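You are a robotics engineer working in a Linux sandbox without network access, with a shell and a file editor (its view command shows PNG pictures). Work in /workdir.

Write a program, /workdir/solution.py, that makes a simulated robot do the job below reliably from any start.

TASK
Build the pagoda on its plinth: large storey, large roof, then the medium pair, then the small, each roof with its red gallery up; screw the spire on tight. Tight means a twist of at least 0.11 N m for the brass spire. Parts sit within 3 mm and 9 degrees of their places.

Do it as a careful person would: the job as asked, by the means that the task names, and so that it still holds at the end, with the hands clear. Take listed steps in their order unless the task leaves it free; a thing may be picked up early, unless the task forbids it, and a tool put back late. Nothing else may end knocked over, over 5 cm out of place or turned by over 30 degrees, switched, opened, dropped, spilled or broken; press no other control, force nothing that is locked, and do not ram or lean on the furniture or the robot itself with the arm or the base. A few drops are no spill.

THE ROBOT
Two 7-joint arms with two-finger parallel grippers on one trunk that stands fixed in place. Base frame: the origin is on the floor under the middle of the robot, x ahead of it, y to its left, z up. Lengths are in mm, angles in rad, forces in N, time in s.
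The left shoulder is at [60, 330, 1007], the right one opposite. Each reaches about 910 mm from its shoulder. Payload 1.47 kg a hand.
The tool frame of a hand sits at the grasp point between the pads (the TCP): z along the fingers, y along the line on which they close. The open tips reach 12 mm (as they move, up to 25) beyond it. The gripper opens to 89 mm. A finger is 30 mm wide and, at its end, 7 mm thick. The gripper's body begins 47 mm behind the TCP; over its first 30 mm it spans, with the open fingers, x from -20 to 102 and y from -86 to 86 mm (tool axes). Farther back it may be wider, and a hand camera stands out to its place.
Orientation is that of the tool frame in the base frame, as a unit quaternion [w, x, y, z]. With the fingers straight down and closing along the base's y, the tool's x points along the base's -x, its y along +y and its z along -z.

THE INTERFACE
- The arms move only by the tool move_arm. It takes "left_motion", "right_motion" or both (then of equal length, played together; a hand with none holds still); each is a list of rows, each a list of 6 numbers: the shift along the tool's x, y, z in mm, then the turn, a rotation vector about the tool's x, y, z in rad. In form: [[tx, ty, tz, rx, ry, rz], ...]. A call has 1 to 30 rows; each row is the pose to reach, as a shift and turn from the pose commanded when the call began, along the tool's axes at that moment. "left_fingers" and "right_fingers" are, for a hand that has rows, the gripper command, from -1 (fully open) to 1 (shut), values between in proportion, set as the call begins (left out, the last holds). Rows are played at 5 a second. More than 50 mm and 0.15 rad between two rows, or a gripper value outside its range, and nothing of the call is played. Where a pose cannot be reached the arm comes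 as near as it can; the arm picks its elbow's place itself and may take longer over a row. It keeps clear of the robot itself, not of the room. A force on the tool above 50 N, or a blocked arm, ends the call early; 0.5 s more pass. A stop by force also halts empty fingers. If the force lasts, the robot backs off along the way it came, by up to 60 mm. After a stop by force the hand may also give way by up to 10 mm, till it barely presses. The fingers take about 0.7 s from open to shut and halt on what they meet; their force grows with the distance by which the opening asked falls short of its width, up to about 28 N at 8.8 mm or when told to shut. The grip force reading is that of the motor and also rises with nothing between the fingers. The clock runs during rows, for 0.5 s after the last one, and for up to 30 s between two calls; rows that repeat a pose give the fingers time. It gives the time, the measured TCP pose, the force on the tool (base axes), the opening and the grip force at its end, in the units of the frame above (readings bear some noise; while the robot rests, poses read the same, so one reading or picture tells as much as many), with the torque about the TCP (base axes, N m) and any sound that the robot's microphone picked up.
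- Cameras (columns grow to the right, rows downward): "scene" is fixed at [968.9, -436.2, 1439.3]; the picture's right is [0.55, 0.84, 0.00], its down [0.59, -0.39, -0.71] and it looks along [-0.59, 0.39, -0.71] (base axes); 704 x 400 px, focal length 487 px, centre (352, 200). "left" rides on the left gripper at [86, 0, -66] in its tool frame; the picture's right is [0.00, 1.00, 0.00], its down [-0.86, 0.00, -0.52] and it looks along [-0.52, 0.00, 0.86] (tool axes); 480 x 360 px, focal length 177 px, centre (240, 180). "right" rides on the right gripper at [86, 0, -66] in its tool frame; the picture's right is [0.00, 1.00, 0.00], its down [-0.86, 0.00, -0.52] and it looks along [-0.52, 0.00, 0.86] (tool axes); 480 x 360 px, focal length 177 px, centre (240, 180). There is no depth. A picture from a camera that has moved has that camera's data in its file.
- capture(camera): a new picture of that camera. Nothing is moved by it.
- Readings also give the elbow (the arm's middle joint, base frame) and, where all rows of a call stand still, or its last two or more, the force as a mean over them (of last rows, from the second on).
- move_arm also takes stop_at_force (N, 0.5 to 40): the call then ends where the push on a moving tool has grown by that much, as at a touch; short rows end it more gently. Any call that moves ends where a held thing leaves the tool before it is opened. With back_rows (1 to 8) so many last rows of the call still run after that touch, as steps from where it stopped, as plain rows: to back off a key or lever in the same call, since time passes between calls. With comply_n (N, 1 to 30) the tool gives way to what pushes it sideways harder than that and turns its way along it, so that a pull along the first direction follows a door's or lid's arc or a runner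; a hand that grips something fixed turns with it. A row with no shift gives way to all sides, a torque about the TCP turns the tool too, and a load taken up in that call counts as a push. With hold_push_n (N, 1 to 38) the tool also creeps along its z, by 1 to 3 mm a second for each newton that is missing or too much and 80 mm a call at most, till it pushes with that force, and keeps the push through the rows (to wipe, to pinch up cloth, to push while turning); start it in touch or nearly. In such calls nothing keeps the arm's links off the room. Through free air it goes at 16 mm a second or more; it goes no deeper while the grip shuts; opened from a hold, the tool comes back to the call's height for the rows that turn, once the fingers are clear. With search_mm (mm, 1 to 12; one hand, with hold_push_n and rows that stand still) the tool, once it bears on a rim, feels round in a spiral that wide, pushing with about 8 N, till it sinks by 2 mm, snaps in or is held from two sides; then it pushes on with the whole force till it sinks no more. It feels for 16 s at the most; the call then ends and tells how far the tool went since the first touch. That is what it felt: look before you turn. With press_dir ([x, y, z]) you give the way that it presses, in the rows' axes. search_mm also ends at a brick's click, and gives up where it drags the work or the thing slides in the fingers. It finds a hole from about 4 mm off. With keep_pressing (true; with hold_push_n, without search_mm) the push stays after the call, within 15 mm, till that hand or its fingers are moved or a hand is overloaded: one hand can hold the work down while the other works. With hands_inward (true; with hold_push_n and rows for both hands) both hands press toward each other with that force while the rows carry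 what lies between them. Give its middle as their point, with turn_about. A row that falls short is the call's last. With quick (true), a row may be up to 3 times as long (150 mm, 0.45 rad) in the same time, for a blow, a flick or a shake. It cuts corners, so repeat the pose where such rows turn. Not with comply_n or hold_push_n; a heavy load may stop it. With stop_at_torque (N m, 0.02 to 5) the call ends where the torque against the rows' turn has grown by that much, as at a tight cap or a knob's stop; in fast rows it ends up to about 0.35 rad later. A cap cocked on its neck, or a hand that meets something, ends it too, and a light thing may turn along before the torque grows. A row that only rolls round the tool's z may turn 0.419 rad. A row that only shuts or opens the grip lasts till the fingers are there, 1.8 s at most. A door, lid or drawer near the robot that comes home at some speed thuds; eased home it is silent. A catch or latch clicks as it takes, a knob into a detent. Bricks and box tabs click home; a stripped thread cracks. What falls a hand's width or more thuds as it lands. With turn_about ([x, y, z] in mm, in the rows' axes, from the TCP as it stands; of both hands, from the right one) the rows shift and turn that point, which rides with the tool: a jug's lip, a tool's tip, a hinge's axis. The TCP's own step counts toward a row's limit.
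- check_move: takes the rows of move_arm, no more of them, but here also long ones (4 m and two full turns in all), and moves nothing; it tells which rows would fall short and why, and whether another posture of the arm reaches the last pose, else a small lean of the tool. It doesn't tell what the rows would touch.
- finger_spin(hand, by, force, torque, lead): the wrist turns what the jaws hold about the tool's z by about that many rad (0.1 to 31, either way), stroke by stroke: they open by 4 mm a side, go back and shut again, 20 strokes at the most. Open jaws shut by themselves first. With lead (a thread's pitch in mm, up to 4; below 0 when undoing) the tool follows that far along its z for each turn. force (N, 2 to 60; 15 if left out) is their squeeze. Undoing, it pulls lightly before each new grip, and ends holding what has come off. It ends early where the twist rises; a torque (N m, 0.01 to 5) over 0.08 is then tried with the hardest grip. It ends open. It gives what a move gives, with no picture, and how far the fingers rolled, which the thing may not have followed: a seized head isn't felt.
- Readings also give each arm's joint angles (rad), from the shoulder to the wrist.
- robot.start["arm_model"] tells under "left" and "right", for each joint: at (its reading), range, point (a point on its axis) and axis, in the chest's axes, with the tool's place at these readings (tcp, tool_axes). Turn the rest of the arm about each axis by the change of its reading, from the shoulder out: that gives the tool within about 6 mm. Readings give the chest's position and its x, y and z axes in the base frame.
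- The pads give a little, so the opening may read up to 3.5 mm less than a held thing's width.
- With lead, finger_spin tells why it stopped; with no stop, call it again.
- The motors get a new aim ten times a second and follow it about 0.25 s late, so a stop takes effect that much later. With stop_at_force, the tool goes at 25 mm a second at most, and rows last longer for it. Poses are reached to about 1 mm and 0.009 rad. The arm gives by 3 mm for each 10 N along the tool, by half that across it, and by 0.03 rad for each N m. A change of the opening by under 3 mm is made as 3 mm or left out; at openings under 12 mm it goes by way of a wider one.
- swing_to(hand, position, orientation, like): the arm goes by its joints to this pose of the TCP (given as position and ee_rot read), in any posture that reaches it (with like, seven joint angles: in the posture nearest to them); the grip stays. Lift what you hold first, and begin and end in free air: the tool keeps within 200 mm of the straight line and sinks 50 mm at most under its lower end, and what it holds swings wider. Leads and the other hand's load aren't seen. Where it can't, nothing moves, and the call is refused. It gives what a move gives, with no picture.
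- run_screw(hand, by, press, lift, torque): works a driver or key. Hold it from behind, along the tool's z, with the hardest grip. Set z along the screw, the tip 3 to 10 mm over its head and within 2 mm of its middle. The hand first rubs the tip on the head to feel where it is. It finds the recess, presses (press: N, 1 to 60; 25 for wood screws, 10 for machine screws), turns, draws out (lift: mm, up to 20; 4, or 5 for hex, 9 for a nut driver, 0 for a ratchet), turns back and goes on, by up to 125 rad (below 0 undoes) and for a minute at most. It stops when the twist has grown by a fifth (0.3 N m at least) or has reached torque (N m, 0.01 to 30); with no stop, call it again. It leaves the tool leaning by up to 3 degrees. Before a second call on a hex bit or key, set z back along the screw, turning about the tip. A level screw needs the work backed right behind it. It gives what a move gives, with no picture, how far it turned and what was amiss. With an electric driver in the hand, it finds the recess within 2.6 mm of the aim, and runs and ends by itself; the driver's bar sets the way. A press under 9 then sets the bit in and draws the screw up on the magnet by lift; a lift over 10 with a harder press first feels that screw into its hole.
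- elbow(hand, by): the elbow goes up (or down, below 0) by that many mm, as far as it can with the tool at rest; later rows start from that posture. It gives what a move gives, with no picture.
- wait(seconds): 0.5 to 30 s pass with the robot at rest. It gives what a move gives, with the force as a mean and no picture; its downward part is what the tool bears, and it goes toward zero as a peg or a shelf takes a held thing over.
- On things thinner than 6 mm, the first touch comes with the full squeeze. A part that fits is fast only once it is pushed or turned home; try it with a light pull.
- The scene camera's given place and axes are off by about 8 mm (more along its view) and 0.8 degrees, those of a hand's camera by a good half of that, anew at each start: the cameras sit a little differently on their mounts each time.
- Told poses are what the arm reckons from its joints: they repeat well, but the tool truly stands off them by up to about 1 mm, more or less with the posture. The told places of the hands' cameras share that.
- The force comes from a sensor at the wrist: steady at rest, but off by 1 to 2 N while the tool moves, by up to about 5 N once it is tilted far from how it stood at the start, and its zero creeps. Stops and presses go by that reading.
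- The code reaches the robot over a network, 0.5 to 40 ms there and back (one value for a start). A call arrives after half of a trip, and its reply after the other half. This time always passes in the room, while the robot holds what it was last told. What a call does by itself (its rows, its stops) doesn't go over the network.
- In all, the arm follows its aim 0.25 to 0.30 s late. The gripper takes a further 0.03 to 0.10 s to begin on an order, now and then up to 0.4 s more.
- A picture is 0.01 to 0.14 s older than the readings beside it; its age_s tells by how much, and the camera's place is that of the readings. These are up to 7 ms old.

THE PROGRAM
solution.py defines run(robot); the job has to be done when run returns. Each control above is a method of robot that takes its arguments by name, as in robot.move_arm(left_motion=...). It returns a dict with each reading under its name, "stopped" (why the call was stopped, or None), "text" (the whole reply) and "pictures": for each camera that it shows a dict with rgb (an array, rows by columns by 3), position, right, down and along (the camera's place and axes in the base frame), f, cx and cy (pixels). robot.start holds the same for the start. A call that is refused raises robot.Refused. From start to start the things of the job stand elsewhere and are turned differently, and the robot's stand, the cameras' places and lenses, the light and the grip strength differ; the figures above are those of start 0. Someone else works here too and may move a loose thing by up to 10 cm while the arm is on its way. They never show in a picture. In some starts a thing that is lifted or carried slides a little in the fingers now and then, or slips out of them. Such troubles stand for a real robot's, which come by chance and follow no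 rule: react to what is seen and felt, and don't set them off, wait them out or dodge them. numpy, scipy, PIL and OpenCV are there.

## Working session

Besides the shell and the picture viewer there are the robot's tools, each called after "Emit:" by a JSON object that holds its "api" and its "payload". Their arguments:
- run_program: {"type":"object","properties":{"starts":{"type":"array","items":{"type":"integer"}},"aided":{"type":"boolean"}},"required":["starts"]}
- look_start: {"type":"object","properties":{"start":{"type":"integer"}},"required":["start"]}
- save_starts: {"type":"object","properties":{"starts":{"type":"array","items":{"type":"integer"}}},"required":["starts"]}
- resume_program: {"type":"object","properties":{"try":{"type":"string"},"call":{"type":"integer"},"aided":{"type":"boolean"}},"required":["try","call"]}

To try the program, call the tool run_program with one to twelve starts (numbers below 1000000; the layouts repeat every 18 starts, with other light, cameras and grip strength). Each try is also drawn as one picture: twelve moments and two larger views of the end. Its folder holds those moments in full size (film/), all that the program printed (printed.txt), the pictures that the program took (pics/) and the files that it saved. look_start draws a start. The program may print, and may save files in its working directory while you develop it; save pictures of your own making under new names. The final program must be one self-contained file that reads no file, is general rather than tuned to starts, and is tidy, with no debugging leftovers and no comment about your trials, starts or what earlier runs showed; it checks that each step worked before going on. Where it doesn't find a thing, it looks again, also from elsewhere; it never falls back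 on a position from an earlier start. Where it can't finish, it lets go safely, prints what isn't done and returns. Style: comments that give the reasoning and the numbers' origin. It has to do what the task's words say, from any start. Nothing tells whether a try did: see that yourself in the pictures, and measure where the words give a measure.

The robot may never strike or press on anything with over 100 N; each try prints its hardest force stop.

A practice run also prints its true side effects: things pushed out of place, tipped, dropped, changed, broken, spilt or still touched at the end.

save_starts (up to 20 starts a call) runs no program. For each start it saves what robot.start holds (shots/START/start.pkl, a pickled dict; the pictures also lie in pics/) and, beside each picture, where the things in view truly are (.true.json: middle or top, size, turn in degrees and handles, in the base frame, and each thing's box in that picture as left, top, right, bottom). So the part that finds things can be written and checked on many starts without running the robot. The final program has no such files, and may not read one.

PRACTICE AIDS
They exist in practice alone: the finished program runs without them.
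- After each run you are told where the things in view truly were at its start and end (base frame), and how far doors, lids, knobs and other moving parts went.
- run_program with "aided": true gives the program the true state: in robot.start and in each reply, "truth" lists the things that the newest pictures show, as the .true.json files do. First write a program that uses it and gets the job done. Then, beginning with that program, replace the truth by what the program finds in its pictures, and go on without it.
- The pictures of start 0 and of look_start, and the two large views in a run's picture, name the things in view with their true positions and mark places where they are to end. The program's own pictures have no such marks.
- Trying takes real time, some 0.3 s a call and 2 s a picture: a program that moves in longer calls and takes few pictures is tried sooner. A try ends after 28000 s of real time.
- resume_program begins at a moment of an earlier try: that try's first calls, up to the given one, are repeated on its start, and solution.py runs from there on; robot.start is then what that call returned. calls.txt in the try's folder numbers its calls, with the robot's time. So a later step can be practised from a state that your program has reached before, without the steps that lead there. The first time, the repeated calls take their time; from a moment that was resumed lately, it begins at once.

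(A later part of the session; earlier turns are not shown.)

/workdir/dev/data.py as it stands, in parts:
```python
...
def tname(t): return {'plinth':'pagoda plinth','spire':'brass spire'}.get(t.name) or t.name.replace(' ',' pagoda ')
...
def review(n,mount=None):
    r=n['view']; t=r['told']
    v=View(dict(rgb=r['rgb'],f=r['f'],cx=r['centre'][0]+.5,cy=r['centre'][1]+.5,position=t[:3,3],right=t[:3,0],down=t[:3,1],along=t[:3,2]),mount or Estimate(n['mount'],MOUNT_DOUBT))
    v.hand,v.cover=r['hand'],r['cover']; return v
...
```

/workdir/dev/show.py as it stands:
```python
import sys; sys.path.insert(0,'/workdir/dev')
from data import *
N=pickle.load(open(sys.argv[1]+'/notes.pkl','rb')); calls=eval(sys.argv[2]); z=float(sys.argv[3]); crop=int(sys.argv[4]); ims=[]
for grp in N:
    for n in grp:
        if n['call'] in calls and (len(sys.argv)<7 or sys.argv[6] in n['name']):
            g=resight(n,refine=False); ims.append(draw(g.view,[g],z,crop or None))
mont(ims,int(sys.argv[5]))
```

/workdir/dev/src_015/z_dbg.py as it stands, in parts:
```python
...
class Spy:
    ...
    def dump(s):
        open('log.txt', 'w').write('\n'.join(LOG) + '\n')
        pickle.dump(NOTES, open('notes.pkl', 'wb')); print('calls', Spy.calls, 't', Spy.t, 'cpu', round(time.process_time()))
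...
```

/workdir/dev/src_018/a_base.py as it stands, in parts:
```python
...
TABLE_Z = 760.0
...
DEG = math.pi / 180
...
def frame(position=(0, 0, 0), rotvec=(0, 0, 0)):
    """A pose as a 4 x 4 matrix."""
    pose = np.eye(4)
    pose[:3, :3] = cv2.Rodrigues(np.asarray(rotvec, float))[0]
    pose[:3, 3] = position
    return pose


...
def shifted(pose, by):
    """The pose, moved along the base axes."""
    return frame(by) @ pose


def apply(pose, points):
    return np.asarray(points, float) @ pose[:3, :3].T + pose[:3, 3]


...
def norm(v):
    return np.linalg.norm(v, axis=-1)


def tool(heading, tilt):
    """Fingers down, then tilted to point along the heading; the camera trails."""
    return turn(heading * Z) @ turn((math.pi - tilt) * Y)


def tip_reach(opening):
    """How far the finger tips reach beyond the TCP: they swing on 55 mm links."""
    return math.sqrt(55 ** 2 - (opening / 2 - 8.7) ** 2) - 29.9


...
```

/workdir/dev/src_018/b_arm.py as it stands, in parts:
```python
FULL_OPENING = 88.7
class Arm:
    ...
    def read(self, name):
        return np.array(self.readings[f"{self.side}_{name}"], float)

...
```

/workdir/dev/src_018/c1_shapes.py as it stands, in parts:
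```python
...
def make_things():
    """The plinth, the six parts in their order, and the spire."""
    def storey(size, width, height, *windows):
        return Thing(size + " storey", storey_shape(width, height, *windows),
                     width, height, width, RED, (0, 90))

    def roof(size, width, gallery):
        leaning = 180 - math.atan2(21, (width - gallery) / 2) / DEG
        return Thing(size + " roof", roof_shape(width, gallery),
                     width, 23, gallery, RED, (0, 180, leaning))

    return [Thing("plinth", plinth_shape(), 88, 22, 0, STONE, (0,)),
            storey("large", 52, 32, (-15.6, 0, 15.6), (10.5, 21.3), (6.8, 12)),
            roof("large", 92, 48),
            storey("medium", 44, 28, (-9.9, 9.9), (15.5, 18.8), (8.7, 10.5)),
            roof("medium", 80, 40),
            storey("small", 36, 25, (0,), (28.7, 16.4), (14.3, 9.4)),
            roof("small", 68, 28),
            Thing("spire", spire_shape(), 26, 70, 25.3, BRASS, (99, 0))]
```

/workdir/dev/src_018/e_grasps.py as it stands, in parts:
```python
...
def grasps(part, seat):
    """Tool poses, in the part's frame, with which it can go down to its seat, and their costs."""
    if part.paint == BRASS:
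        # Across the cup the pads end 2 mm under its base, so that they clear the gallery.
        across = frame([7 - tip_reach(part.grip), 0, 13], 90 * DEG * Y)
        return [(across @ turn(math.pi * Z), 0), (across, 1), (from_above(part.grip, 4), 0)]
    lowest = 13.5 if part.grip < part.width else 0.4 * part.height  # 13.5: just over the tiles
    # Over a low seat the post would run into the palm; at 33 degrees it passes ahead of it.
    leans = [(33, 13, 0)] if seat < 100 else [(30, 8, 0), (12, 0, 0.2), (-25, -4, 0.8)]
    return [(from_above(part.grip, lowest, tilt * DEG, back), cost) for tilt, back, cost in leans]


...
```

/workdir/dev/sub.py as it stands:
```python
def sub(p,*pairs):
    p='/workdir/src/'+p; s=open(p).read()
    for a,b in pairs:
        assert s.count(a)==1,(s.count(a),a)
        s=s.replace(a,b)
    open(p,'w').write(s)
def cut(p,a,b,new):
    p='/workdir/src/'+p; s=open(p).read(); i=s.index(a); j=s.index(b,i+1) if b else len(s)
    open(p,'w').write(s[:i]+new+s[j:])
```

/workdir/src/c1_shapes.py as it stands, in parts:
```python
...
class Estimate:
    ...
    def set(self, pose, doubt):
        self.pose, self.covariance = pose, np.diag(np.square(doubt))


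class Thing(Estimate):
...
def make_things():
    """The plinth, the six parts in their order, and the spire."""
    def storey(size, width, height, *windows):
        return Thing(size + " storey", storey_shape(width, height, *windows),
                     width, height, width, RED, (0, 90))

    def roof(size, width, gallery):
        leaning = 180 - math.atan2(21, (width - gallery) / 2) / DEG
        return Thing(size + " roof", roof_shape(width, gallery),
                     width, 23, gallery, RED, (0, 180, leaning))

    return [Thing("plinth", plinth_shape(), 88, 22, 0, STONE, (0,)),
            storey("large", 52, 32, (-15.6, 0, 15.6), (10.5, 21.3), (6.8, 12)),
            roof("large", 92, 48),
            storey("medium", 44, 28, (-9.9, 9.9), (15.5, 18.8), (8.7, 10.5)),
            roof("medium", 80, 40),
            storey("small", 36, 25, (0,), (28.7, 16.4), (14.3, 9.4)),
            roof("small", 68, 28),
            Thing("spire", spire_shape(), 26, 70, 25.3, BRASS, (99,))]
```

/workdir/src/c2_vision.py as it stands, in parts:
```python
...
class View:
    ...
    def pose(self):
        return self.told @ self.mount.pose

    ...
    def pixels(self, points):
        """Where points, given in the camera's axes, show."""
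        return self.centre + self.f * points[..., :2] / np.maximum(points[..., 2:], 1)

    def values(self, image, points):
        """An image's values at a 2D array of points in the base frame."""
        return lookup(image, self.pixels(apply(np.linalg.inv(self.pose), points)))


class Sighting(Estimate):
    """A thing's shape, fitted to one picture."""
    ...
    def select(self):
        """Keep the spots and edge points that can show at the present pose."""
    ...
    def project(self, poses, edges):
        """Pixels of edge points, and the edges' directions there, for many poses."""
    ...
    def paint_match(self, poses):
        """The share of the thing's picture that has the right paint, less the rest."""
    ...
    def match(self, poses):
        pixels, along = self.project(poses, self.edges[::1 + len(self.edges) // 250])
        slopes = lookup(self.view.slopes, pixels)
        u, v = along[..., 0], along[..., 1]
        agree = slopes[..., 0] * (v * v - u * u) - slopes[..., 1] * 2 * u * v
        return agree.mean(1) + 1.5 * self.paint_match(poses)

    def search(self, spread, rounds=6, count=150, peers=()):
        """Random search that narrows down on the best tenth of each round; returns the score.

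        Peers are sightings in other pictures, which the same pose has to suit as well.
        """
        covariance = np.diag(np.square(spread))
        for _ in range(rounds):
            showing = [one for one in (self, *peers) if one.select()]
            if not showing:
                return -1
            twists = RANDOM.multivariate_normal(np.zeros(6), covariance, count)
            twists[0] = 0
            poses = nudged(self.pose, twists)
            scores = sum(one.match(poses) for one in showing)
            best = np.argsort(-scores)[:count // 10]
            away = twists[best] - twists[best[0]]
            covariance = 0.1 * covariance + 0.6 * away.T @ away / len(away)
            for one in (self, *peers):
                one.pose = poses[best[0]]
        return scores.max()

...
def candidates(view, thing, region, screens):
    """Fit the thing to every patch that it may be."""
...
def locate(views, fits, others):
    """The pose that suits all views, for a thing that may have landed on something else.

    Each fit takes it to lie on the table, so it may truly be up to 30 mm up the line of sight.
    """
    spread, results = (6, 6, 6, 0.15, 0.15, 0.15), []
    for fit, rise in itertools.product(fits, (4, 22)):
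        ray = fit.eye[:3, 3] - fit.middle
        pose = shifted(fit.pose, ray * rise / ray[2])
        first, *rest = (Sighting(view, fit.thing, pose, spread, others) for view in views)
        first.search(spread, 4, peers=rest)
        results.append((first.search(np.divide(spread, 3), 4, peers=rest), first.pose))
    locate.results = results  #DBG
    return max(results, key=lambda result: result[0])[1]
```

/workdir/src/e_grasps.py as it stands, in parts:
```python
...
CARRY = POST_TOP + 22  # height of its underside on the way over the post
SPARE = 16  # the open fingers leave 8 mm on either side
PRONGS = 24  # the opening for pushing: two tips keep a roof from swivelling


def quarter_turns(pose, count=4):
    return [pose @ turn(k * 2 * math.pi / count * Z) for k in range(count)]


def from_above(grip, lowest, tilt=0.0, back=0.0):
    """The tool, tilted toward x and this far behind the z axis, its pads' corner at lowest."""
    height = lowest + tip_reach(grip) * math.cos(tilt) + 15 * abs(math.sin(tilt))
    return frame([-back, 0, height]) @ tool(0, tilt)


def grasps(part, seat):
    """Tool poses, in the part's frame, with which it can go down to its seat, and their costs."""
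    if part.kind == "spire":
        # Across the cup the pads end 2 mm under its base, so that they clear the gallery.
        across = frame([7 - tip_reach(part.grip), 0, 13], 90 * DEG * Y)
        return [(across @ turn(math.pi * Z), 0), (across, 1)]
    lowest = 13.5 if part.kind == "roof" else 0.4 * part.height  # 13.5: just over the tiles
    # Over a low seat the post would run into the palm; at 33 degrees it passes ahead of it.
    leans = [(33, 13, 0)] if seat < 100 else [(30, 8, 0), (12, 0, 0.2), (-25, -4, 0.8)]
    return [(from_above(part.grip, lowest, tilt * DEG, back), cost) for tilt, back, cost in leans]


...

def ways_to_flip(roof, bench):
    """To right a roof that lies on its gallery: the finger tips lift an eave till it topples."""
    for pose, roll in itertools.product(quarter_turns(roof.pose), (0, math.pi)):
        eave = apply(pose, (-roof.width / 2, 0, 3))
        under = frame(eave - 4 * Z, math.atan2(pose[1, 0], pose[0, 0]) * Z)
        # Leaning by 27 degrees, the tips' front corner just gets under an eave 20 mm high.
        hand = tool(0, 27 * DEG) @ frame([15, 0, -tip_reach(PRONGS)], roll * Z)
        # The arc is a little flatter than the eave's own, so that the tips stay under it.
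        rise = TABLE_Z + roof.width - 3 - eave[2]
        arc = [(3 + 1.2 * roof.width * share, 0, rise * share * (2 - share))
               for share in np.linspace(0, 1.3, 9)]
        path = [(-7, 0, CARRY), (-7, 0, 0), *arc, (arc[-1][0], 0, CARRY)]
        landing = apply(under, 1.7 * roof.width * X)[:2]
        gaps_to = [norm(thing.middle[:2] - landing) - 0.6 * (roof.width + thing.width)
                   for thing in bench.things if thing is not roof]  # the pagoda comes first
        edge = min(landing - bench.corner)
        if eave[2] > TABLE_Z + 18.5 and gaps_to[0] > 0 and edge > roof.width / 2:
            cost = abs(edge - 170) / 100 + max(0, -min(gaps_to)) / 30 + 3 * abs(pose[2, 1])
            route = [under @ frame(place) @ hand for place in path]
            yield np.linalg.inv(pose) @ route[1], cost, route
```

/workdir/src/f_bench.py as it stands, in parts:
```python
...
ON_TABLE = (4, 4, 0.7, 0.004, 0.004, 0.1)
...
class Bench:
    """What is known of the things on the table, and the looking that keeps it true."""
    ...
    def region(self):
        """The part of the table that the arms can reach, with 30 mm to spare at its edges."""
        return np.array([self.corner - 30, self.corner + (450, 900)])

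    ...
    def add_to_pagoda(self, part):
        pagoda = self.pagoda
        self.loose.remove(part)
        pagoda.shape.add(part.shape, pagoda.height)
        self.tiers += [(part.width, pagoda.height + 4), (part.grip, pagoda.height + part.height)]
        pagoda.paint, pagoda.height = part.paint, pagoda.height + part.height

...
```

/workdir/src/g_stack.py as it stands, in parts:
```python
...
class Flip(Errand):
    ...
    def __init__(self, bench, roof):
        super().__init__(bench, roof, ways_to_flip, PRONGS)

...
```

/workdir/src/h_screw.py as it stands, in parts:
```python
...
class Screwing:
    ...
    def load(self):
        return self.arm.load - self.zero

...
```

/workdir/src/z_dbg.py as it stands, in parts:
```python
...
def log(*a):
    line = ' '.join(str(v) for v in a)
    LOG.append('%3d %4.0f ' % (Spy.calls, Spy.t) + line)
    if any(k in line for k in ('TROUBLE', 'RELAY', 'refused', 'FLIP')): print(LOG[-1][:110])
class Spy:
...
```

```bash
cd /workdir && cat > /tmp/p2.py <<'EOF'
import sys; sys.path.insert(0,'dev')
from sub import *
sub('c1_shapes.py',("BRASS, (99,))","BRASS, (99, 0))"))
sub('e_grasps.py',("(across, 1)]","(across, 1), (from_above(part.grip, 4), 0)]"))
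EOF
python3 /tmp/p2.py
cat > dev/keep_fallen.py <<'EOF'
"""extract the fallen cases of runs into small files dev/fallen/RUN_CALL.pkl"""
import sys,pickle,re,os
os.makedirs('dev/fallen',exist_ok=True)
for r in sys.argv[1:]:
    txt=open(f'runs/{r}/log.txt').read(); N=pickle.load(open(f'runs/{r}/notes.pkl','rb'))
    corner=[float(x) for x in re.search(r'corner \[(.*)\]',txt).group(1).split()]
    for c in {int(l.split()[0]) for l in txt.split('\n') if '  fallen ' in l}:
        pickle.dump((corner,[n for g in N for n in g if n['call']==c]),open(f'dev/fallen/{r}_{c}.pkl','wb'))
EOF
python3 dev/keep_fallen.py 019_start3 019_start10 019_start14 019_start17; ls dev/fallen | wc -l; du -sh dev/fallen
cat > dev/t11.py <<'EOF'
"""cache candidate scores of fallen cases"""
import sys; sys.path.insert(0,'/workdir/dev')
import data; from data import *
data.log=lambda *a: None
def bench_of(f):
    corner,N=pickle.load(open(f,'rb'))
    b=Bench.__new__(Bench); b.pagoda,*b.loose=make_things(); b.spire=b.loose[-1]; b.tiers=[(10,185),(88,22)]
    while b.pagoda.height<N[0]['height']: b.add_to_pagoda(b.loose[0])
    for name,p,_ in N[-1]['others']: next(t for t in (b.pagoda,*b.loose) if t.name==name).set(p,ON_TABLE)
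    b.corner=np.array(corner); V={}
    for n in N: V.setdefault(id(n['view']),n)
    views=[review(n) for n in V.values()]; b.mounts={i:v.mount for i,v in enumerate(views)}; Spy.T.update(N[0]['truth'])
    return b,views
if __name__=='__main__':
  k=int(sys.argv[1]); out={}
  for f in sorted(glob.glob('dev/fallen/*.pkl'))[k::2]:
    b,views=bench_of(f); p=b.loose[0]; p.tumbled=True; t0=time.time()
    fits=[x for v in views for x in candidates(v,p,b.region,[b.pagoda])]
    taken=np.array([t.middle for t in b.things if t is not p]); fits=sorted([x for x in fits if norm(taken-x.middle).min()>30],key=lambda x:-x.quality)[:16]
    spread=(6,6,6,.15,.15,.15); R=[]
    for rank,fit in enumerate(fits):
      e0=fit.project(fit.pose[None],fit.edges)[0][0]
      for rise in (4,22):
        ray=fit.eye[:3,3]-fit.middle; pose=shifted(fit.pose,ray*rise/ray[2])
        S=[Sighting(v,p,pose,spread,b.things) for v in views]
        S[0].search(spread,4,peers=S[1:]); S[0].search(np.divide(spread,3),4,peers=S[1:]); V=[]
        for s in S:
            if s.select():
                px=s.project(s.pose[None],s.edges)[0][0]; V.append((s.match(s.pose[None])[0],s.paint_match(s.pose[None])[0],norm(px.std(0)),s.showing))
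            else: V.append((0,0,0,0))
        R.append(dict(rank=rank,q=fit.quality,ext=norm(e0.std(0)),mid=S[0].middle,up=S[0].pose[2,2],V=np.array(V)))
    out[f]=(p.name,Spy.T[tname(p)],R); print(f,p.name,len(fits),round(time.time()-t0),flush=True)
  pickle.dump(out,open(f'dev/fallen_scores{k}.pkl','wb'))
EOF
export OMP_NUM_THREADS=1; (timeout 560 python3 dev/t11.py 0 > /tmp/a0 2>&1 &  timeout 560 python3 dev/t11.py 1 > /tmp/a1 2>&1; wait); tail -n 3 /tmp/a0 /tmp/a1
```

```text
47
109M	dev/fallen
==> /tmp/a0 <==
dev/fallen/019_start3_290.pkl small storey 12 6
dev/fallen/019_start3_395.pkl spire 5 3
dev/fallen/019_start3_42.pkl large storey 16 11

==> /tmp/a1 <==
dev/fallen/019_start3_222.pkl medium roof 16 11
dev/fallen/019_start3_338.pkl small roof 16 10
dev/fallen/019_start3_406.pkl spire 16 8
```

```bash
cd /workdir && cat > dev/t12.py <<'EOF'
import pickle,numpy as np
np.set_printoptions(precision=2,suppress=True,linewidth=200)
D={}; [D.update(pickle.load(open(f'dev/fallen_scores{k}.pkl','rb'))) for k in (0,1)]
S={'sum':lambda V:V[:,0].sum(),
   'm1*sq':lambda V:(np.maximum(V[:,0]-1,0)*V[:,2]**.5).sum(),
   'm.8*sq':lambda V:((V[:,0]-.8)*V[:,2]**.5).sum(),
   'm1*lin':lambda V:((V[:,0]-1)*V[:,2]).sum(),
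   'm*sq':lambda V:(V[:,0]*V[:,2]**.5).sum(),
   'm*q':lambda V:(V[:,0]*V[:,2]**.25).sum()}
print(list(S))
for f,(n,T,R) in sorted(D.items()):
    ok=np.array([np.linalg.norm(r['mid']-T['centre'])<6 for r in R]); far=np.array([np.linalg.norm(r['mid']-T['centre'])>12 for r in R])
    if not ok.any(): print(f[15:-4],n,'NO TRUE',T['centre'],min(np.linalg.norm(r['mid']-T['centre']) for r in R)); continue
    o=[]
    for s in S.values():
        v=np.array([s(r['V']) for r in R]); o.append(v[ok].max()/max(v[far].max(initial=1e-3),1e-3))
    o=np.array(o); rk=min(r['rank'] for r,k in zip(R,ok) if k)
    if o.min()<1.25 or rk>3: print(f[15:-4].ljust(12),n.ljust(14),'rank',rk,np.minimum(o,9))
EOF
python3 dev/t12.py
```

```text
['sum', 'm1*sq', 'm.8*sq', 'm1*lin', 'm*sq', 'm*q']
start10_382  small roof     rank 0 [1.09 1.2  1.14 1.15 1.05 1.07]
start10_432  spire          rank 0 [0.45 0.53 0.57 0.73 0.63 0.54]
start10_451  spire          rank 1 [0.99 1.25 1.29 1.73 1.27 1.12]
start10_468  spire          rank 1 [0.97 1.19 1.25 1.68 1.26 1.11]
start10_478  spire          rank 1 [1.02 1.43 1.39 1.99 1.32 1.16]
start10_496  spire          rank 1 [0.45 0.45 0.48 0.52 0.54 0.49]
start10_517  spire          rank 0 [0.98 1.26 1.27 1.7  1.27 1.12]
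start14_141  large roof     rank 0 [1.15 1.33 1.27 1.35 1.16 1.16]
start14_160  large roof     rank 0 [1.18 1.38 1.3  1.36 1.16 1.17]
start14_170  large roof     rank 0 [1.24 1.49 1.38 1.43 1.2  1.22]
start14_189  large roof     rank 0 [1.28 1.6  1.46 1.52 1.22 1.25]
start14_221  large roof     rank 0 [1.18 1.41 1.32 1.4  1.18 1.18]
start14_301 medium storey NO TRUE [676.0, 347.0, 807.0] 45.334074595279425
start14_44   large storey   rank 0 [1.11 2.08 1.65 1.93 1.21 1.23]
start17_295  small storey   rank 0 [1.19 2.07 1.68 1.95 1.15 1.18]
start17_345  small roof     rank 0 [1.16 1.34 1.24 1.25 1.1  1.13]
start17_401  spire          rank 0 [1.1  1.38 1.54 2.02 1.27 1.26]
start17_427  spire          rank 0 [1.08 1.63 1.53 2.1  1.38 1.23]
start17_453  spire          rank 0 [1.07 1.64 1.54 2.15 1.4  1.23]
start3_110   large roof     rank 0 [1.29 1.78 1.54 1.69 1.22 1.26]
start3_162   medium storey  rank 0 [1.01 1.83 1.59 1.81 1.23 1.11]
start3_338   small roof     rank 0 [1.12 1.24 1.18 1.19 1.07 1.1 ]
start3_406   spire          rank 0 [1.23 1.79 1.56 1.9  1.23 1.23]
start3_42    large storey   rank 0 [1.22 1.85 1.58 1.94 1.26 1.24]
```

```bash
cd /workdir && awk '$1>=141 && $1<=160 || $1>=230 && $1<=248' runs/019_start14/log.txt | grep -v 'find\|on post' | cut -c1-200; sed -n '147,152p;237,241p' runs/019_start14/calls.txt | cut -c1-250; ls runs/019_start14/film
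```

```text
141  277   saw plinth [0.6  0.6  0.56 0.63] res [0.34 0.33 0.44 0.35] moved [-0.9 -0.6  0.3] [ 0.1  0.2 -0.5] err [ 0.1 -0.  -0.2]
141  277   poor large roof [np.float64(0.93), 0.0, np.float64(0.88), np.float64(0.81)]
141  277   saw large roof [0.93 0.88 0.81] res [0.23 0.15 0.26] moved [-0.2  0.   2.1] [ 0.1 -1.8  0.2] err [-0.4  1.1  0.6]
141  277   fallen True [681. 369. 774.] [ 91.  91. 178.] [6.59 6.59 6.57 6.57 5.75 5.4  5.26 5.15 4.59 3.15 3.1  3.09 3.05 2.99 2.99 2.48]
141  277 FLIP
141  277   plan left 4 2.21 [ 0.48  0.2  -0.83  1.87  0.68  0.99  1.74]
145  299   saw large roof [0.75] res [0.2] moved [-0.   0.1  1.6] [-0.2 -0.6 -0.6] err [-0.6  1.1  0.1]
147  300   saw large roof [0.73] res [0.39] moved [ 0.2 -0.4  1.7] [-0.3 -0.8 -1.1] err [-0.4  0.7  0.2]
151  314   plan left 30 0.41 [ 0.68  0.22 -0.53  1.63  0.11  1.33  0.75]
160  324   saw plinth [0.59 0.6  0.57 0.64] res [0.34 0.4  0.39 0.39] moved [ 0.1 -0.1  0.2] [ 0.2  0.2 -0.1] err [ 0.2 -0.1 -0.3]
160  324   poor large roof [np.float64(0.94), 0.0, np.float64(0.88), np.float64(0.79)]
160  324   saw large roof [0.94 0.88 0.79] res [0.24 0.16 0.25] moved [-0.2 -0.1  2.2] [-0.1 -2.2  0.1] err [-0.5  0.8  0.7]
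160  324   fallen True [693. 359. 774.] [ 91.  92. 178.] [6.55 6.55 6.51 5.89 5.42 5.33 5.29 5.29 4.64 4.33 3.63 3.36 2.94 2.73 2.57 2.55]
160  324 TROUBLE the large roof lies upside down
230  495   saw plinth [0.56 0.56 0.6  0.63] res [0.39 0.39 0.42 0.24] moved [ 0.2 -0.2  1.4] [-0.2 -0.1  0.5] err [-0.4 -0.3  0.9]
230  495   saw large roof [0.83 0.75 0.85 0.79] res [0.23 0.28 0.23 0.32] moved [ 0.  -0.4  3.1] [ 0.1 -2.8  0.2] err [0.2 0.7 1.6]
230  495   fallen True [710. 333. 775.] [ 92.  92. 177.] [8.46 8.46 8.46 8.45 8.45 8.44 8.28 7.65 7.4  7.27 6.07 5.23 2.27 2.21 1.84 1.79]
230  495 FLIP
230  495   plan left 5 2.24 [-0.58  0.25  0.4   1.77  0.38  0.91 -1.21]
233  512   saw large roof [0.79] res [0.29] moved [-0.2 -0.   2.4] [-0.1 -0.2 -0.2] err [-0.6  0.6  0.9]
235  513   saw large roof [0.66] res [0.31] moved [-0.2 -0.   2.7] [-0.4 -0.3  0.1] err [-0.8  0.5  1.2]
239  527   plan left 10 0.73 [-0.13  0.54  0.49  1.18 -0.25  1.48 -2.21]
248  538   saw plinth [0.57 0.6  0.61 0.63] res [0.37 0.39 0.4  0.26] moved [ 0.  -0.   1.2] [-0.1 -0.1 -0.2] err [-0.4 -0.4  0.7]
248  538   saw large roof [0.61 0.62 0.67 0.68] res [0.39 0.31 0.33 0.3 ] moved [-0.1  0.3  0.5] [ 0.2 -0.5  0.3] err [-0.2  0.1  1.4]
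248  538   fallen True [773. 279. 791.] [ 91. 112.  22.] [7.65 7.63 7.63 7.61 7.61 7.58 7.23 7.18 2.56 2.54 2.41 2.37 2.09 2.08 2.04 1.98]
248  538   plan left 0 2.68 [ 0.48  0.75 -0.99  1.38  1.3   1.16  2.37]
147 300.2 s capture
148 302.3 s move_arm
149 307.7 s move_arm
150 311.5 s move_arm
151 314.2 s move_arm
152 316.2 s swing_to
237 520.7 s move_arm
238 524.5 s move_arm
239 527.2 s move_arm
240 529.0 s swing_to
241 530.5 s swing_to
00_0s.png
01_43s.png
02_111s.png
03_188s.png
04_277s.png
05_394s.png
06_566s.png
07_673s.png
08_771s.png
09_843s.png
10_948s.png
11_1017s.png
```

```bash
cd /workdir && python3 dev/show.py runs/019_start14 "range(142,161)" 2 400 4 "large roof"
```

```text
(no output)
```

View /workdir/pics/z.png

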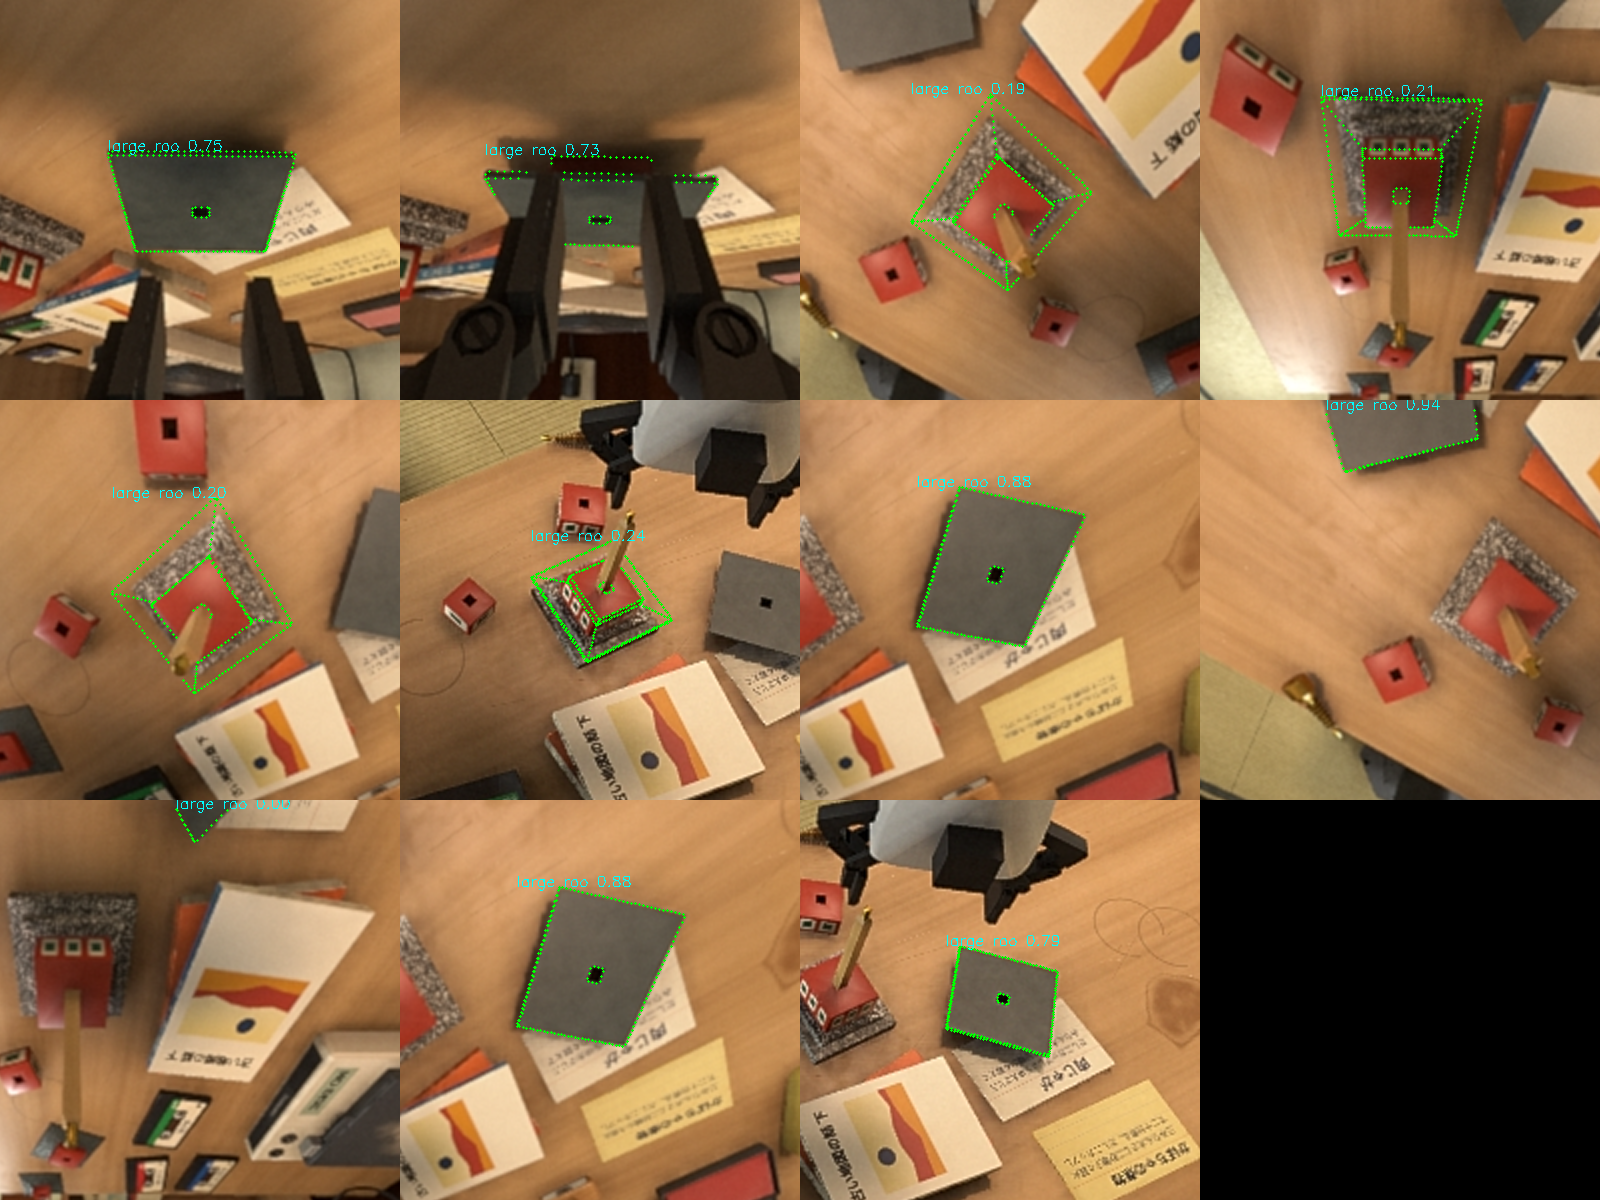

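```bash
cd /workdir && cat > /tmp/p3.py <<'EOF'
import sys; sys.path.insert(0,'dev')
from sub import *
sub('e_grasps.py',("PRONGS = 24  # the opening for pushing: two tips keep a roof from swivelling\n",""))
cut('e_grasps.py','def ways_to_flip','        landing = apply','''def ways_to_flip(roof, bench):
    """To right a roof that lies on its gallery: one pad scoops up an eave till it topples."""
    for pose, side in itertools.product(quarter_turns(roof.pose), (-1, 1)):
        eave = apply(pose, (-roof.width / 2, 0, 3))
        under = frame(eave - 10 * Z, math.atan2(pose[1, 0], pose[0, 0]) * Z)
        # Leaning sideways by 40 degrees, the open hand's knuckle stays 20 mm over the table.
        hand = tool(0, 40 * DEG) @ frame([-FULL_OPENING / 2, 0, -tip_reach(FULL_OPENING)],
                                         side * 90 * DEG * Z)
        # The arc is a little flatter than the eave's own, so that the pad stays under it.
        rise = TABLE_Z + roof.width - 8 - eave[2]
        arc = [(11 + 1.15 * roof.width * share, 0, rise * share * (2 - share))
               for share in np.linspace(0, 1.3, 9)]
        path = [(-6, 0, CARRY), (-6, 0, 0), *arc, (arc[-1][0], 0, CARRY)]
''')
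sub('g_stack.py',("ways_to_flip, PRONGS","ways_to_flip, FULL_OPENING"))
sub('f_bench.py',("(450, 900)","(400, 900)"))
sub('c2_vision.py',("""        results.append((first.search(np.divide(spread, 3), 4, peers=rest), first.pose))
""","""        first.search(np.divide(spread, 3), 4, peers=rest)
        results.append((sum(one.evidence() for one in (first, *rest) if one.select()), first.pose))
"""),
("""    def search(self, spread,""",'''    def evidence(self):
        """How far the match beats chance, which scores 1, times the size in the picture."""
        (pixels,), _ = self.project(self.pose[None], self.edges)
        return (self.match(self.pose[None])[0] - 1) * norm(pixels.std(0))

    def search(self, spread,'''))
EOF
python3 /tmp/p3.py; sed -i 's/PRONGS/FULL_OPENING/' dev/t10.py; export OMP_NUM_THREADS=1; (timeout 500 python3 dev/t10.py "range(0,9)" 1 > /tmp/a0 2>&1 & timeout 500 python3 dev/t10.py "range(9,18)" 2 > /tmp/a1 2>&1; wait); cat /tmp/a0 /tmp/a1; ./build.sh
```

```text
 0 r+post 693,-188 |   flip 668,  48 |   post 635,  10 | r+flip 575,-263 | r+post 630,   4 |   flip 665,  64
 1 r+post 753,  54 |   flip 706, 108 |   post 718, 142 | r+flip 788,  68 | r+NONE 755,-153 |   flip 598,-179
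 2   post 543,  77 |   flip 577,  48 | r+post 734,-352 |   flip 670, 193 | r+post 668,-304 |   flip 646,   3
 3   post 704, 114 |   flip 632, 138 |   post 520, 129 |   flip 558, 134 |   post 648, 256 |   flip 593, 113
 4 r+post 738,-170 |   NONE 881, 192 | r+post 686,-239 |   flip 648, 216 | r+post 758,-118 | r+flip 808, 271
 5   post 530,  -1 |   NONE 546,  45 | r+post 605,   8 |   flip 725, 238 | r+post 641,  -5 |   flip 594,  37
 6   post 495,-154 |   NONE 395,-183 |   post 441,  24 | r+flip 487,-310 |   post 459,  55 |   flip 426, 106
 7   post 649,  39 |   NONE 604,  10 |   post 573, 131 | r+flip 477,-133 | r+post 530,-257 | r+flip 521,-294
 8   post 653, -64 |   flip 585, 150 |   post 427,-126 |   flip 601, 159 |   post 548, 178 | r+flip 469, -85
 9   NONE 711,-301 |   flip 697,  50 |   post 603,   0 | r+flip 808, -24 | r+post 750,-246 |   flip 551, 109
10   post 517,-186 |   flip 614,  86 | r+post 468, 205 |   flip 592,-186 |   post 467,-166 |   flip 541,-238
11   post 550, -86 |   flip 723, 181 | r+post 777, 246 |   flip 657, -79 |   post 716, 145 |   flip 566,-109
12 r+post 636, 219 |   flip 540, 264 |   post 577, 327 |   flip 535, 216 | r+post 575,   8 |   flip 541, -24
13 r+post 769, 243 |   flip 565, 205 |   post 783, 252 | r+flip 810, 248 | r+post 561, -42 | r+flip 840, 210
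14 r+post 744, -44 |   flip 708,  28 | r+post 652,  92 | r+flip 669, 107 |   post 726, 442 |   flip 694, 313
15 r+post 704, 261 |   flip 566, 253 |   post 608, 184 |   flip 472, -99 |   post 685,  -6 | r+flip 501, -70
16   post 488, -37 |   NONE 763, -39 |   post 445, -65 |   flip 621, 284 | r+post 686,  83 |   flip 509, 352
17   post 571,-194 |   flip 478, 185 |   post 610, 182 |   flip 558, 160 |   post 653, 147 |   flip 524, -97
1885 solution.py
```

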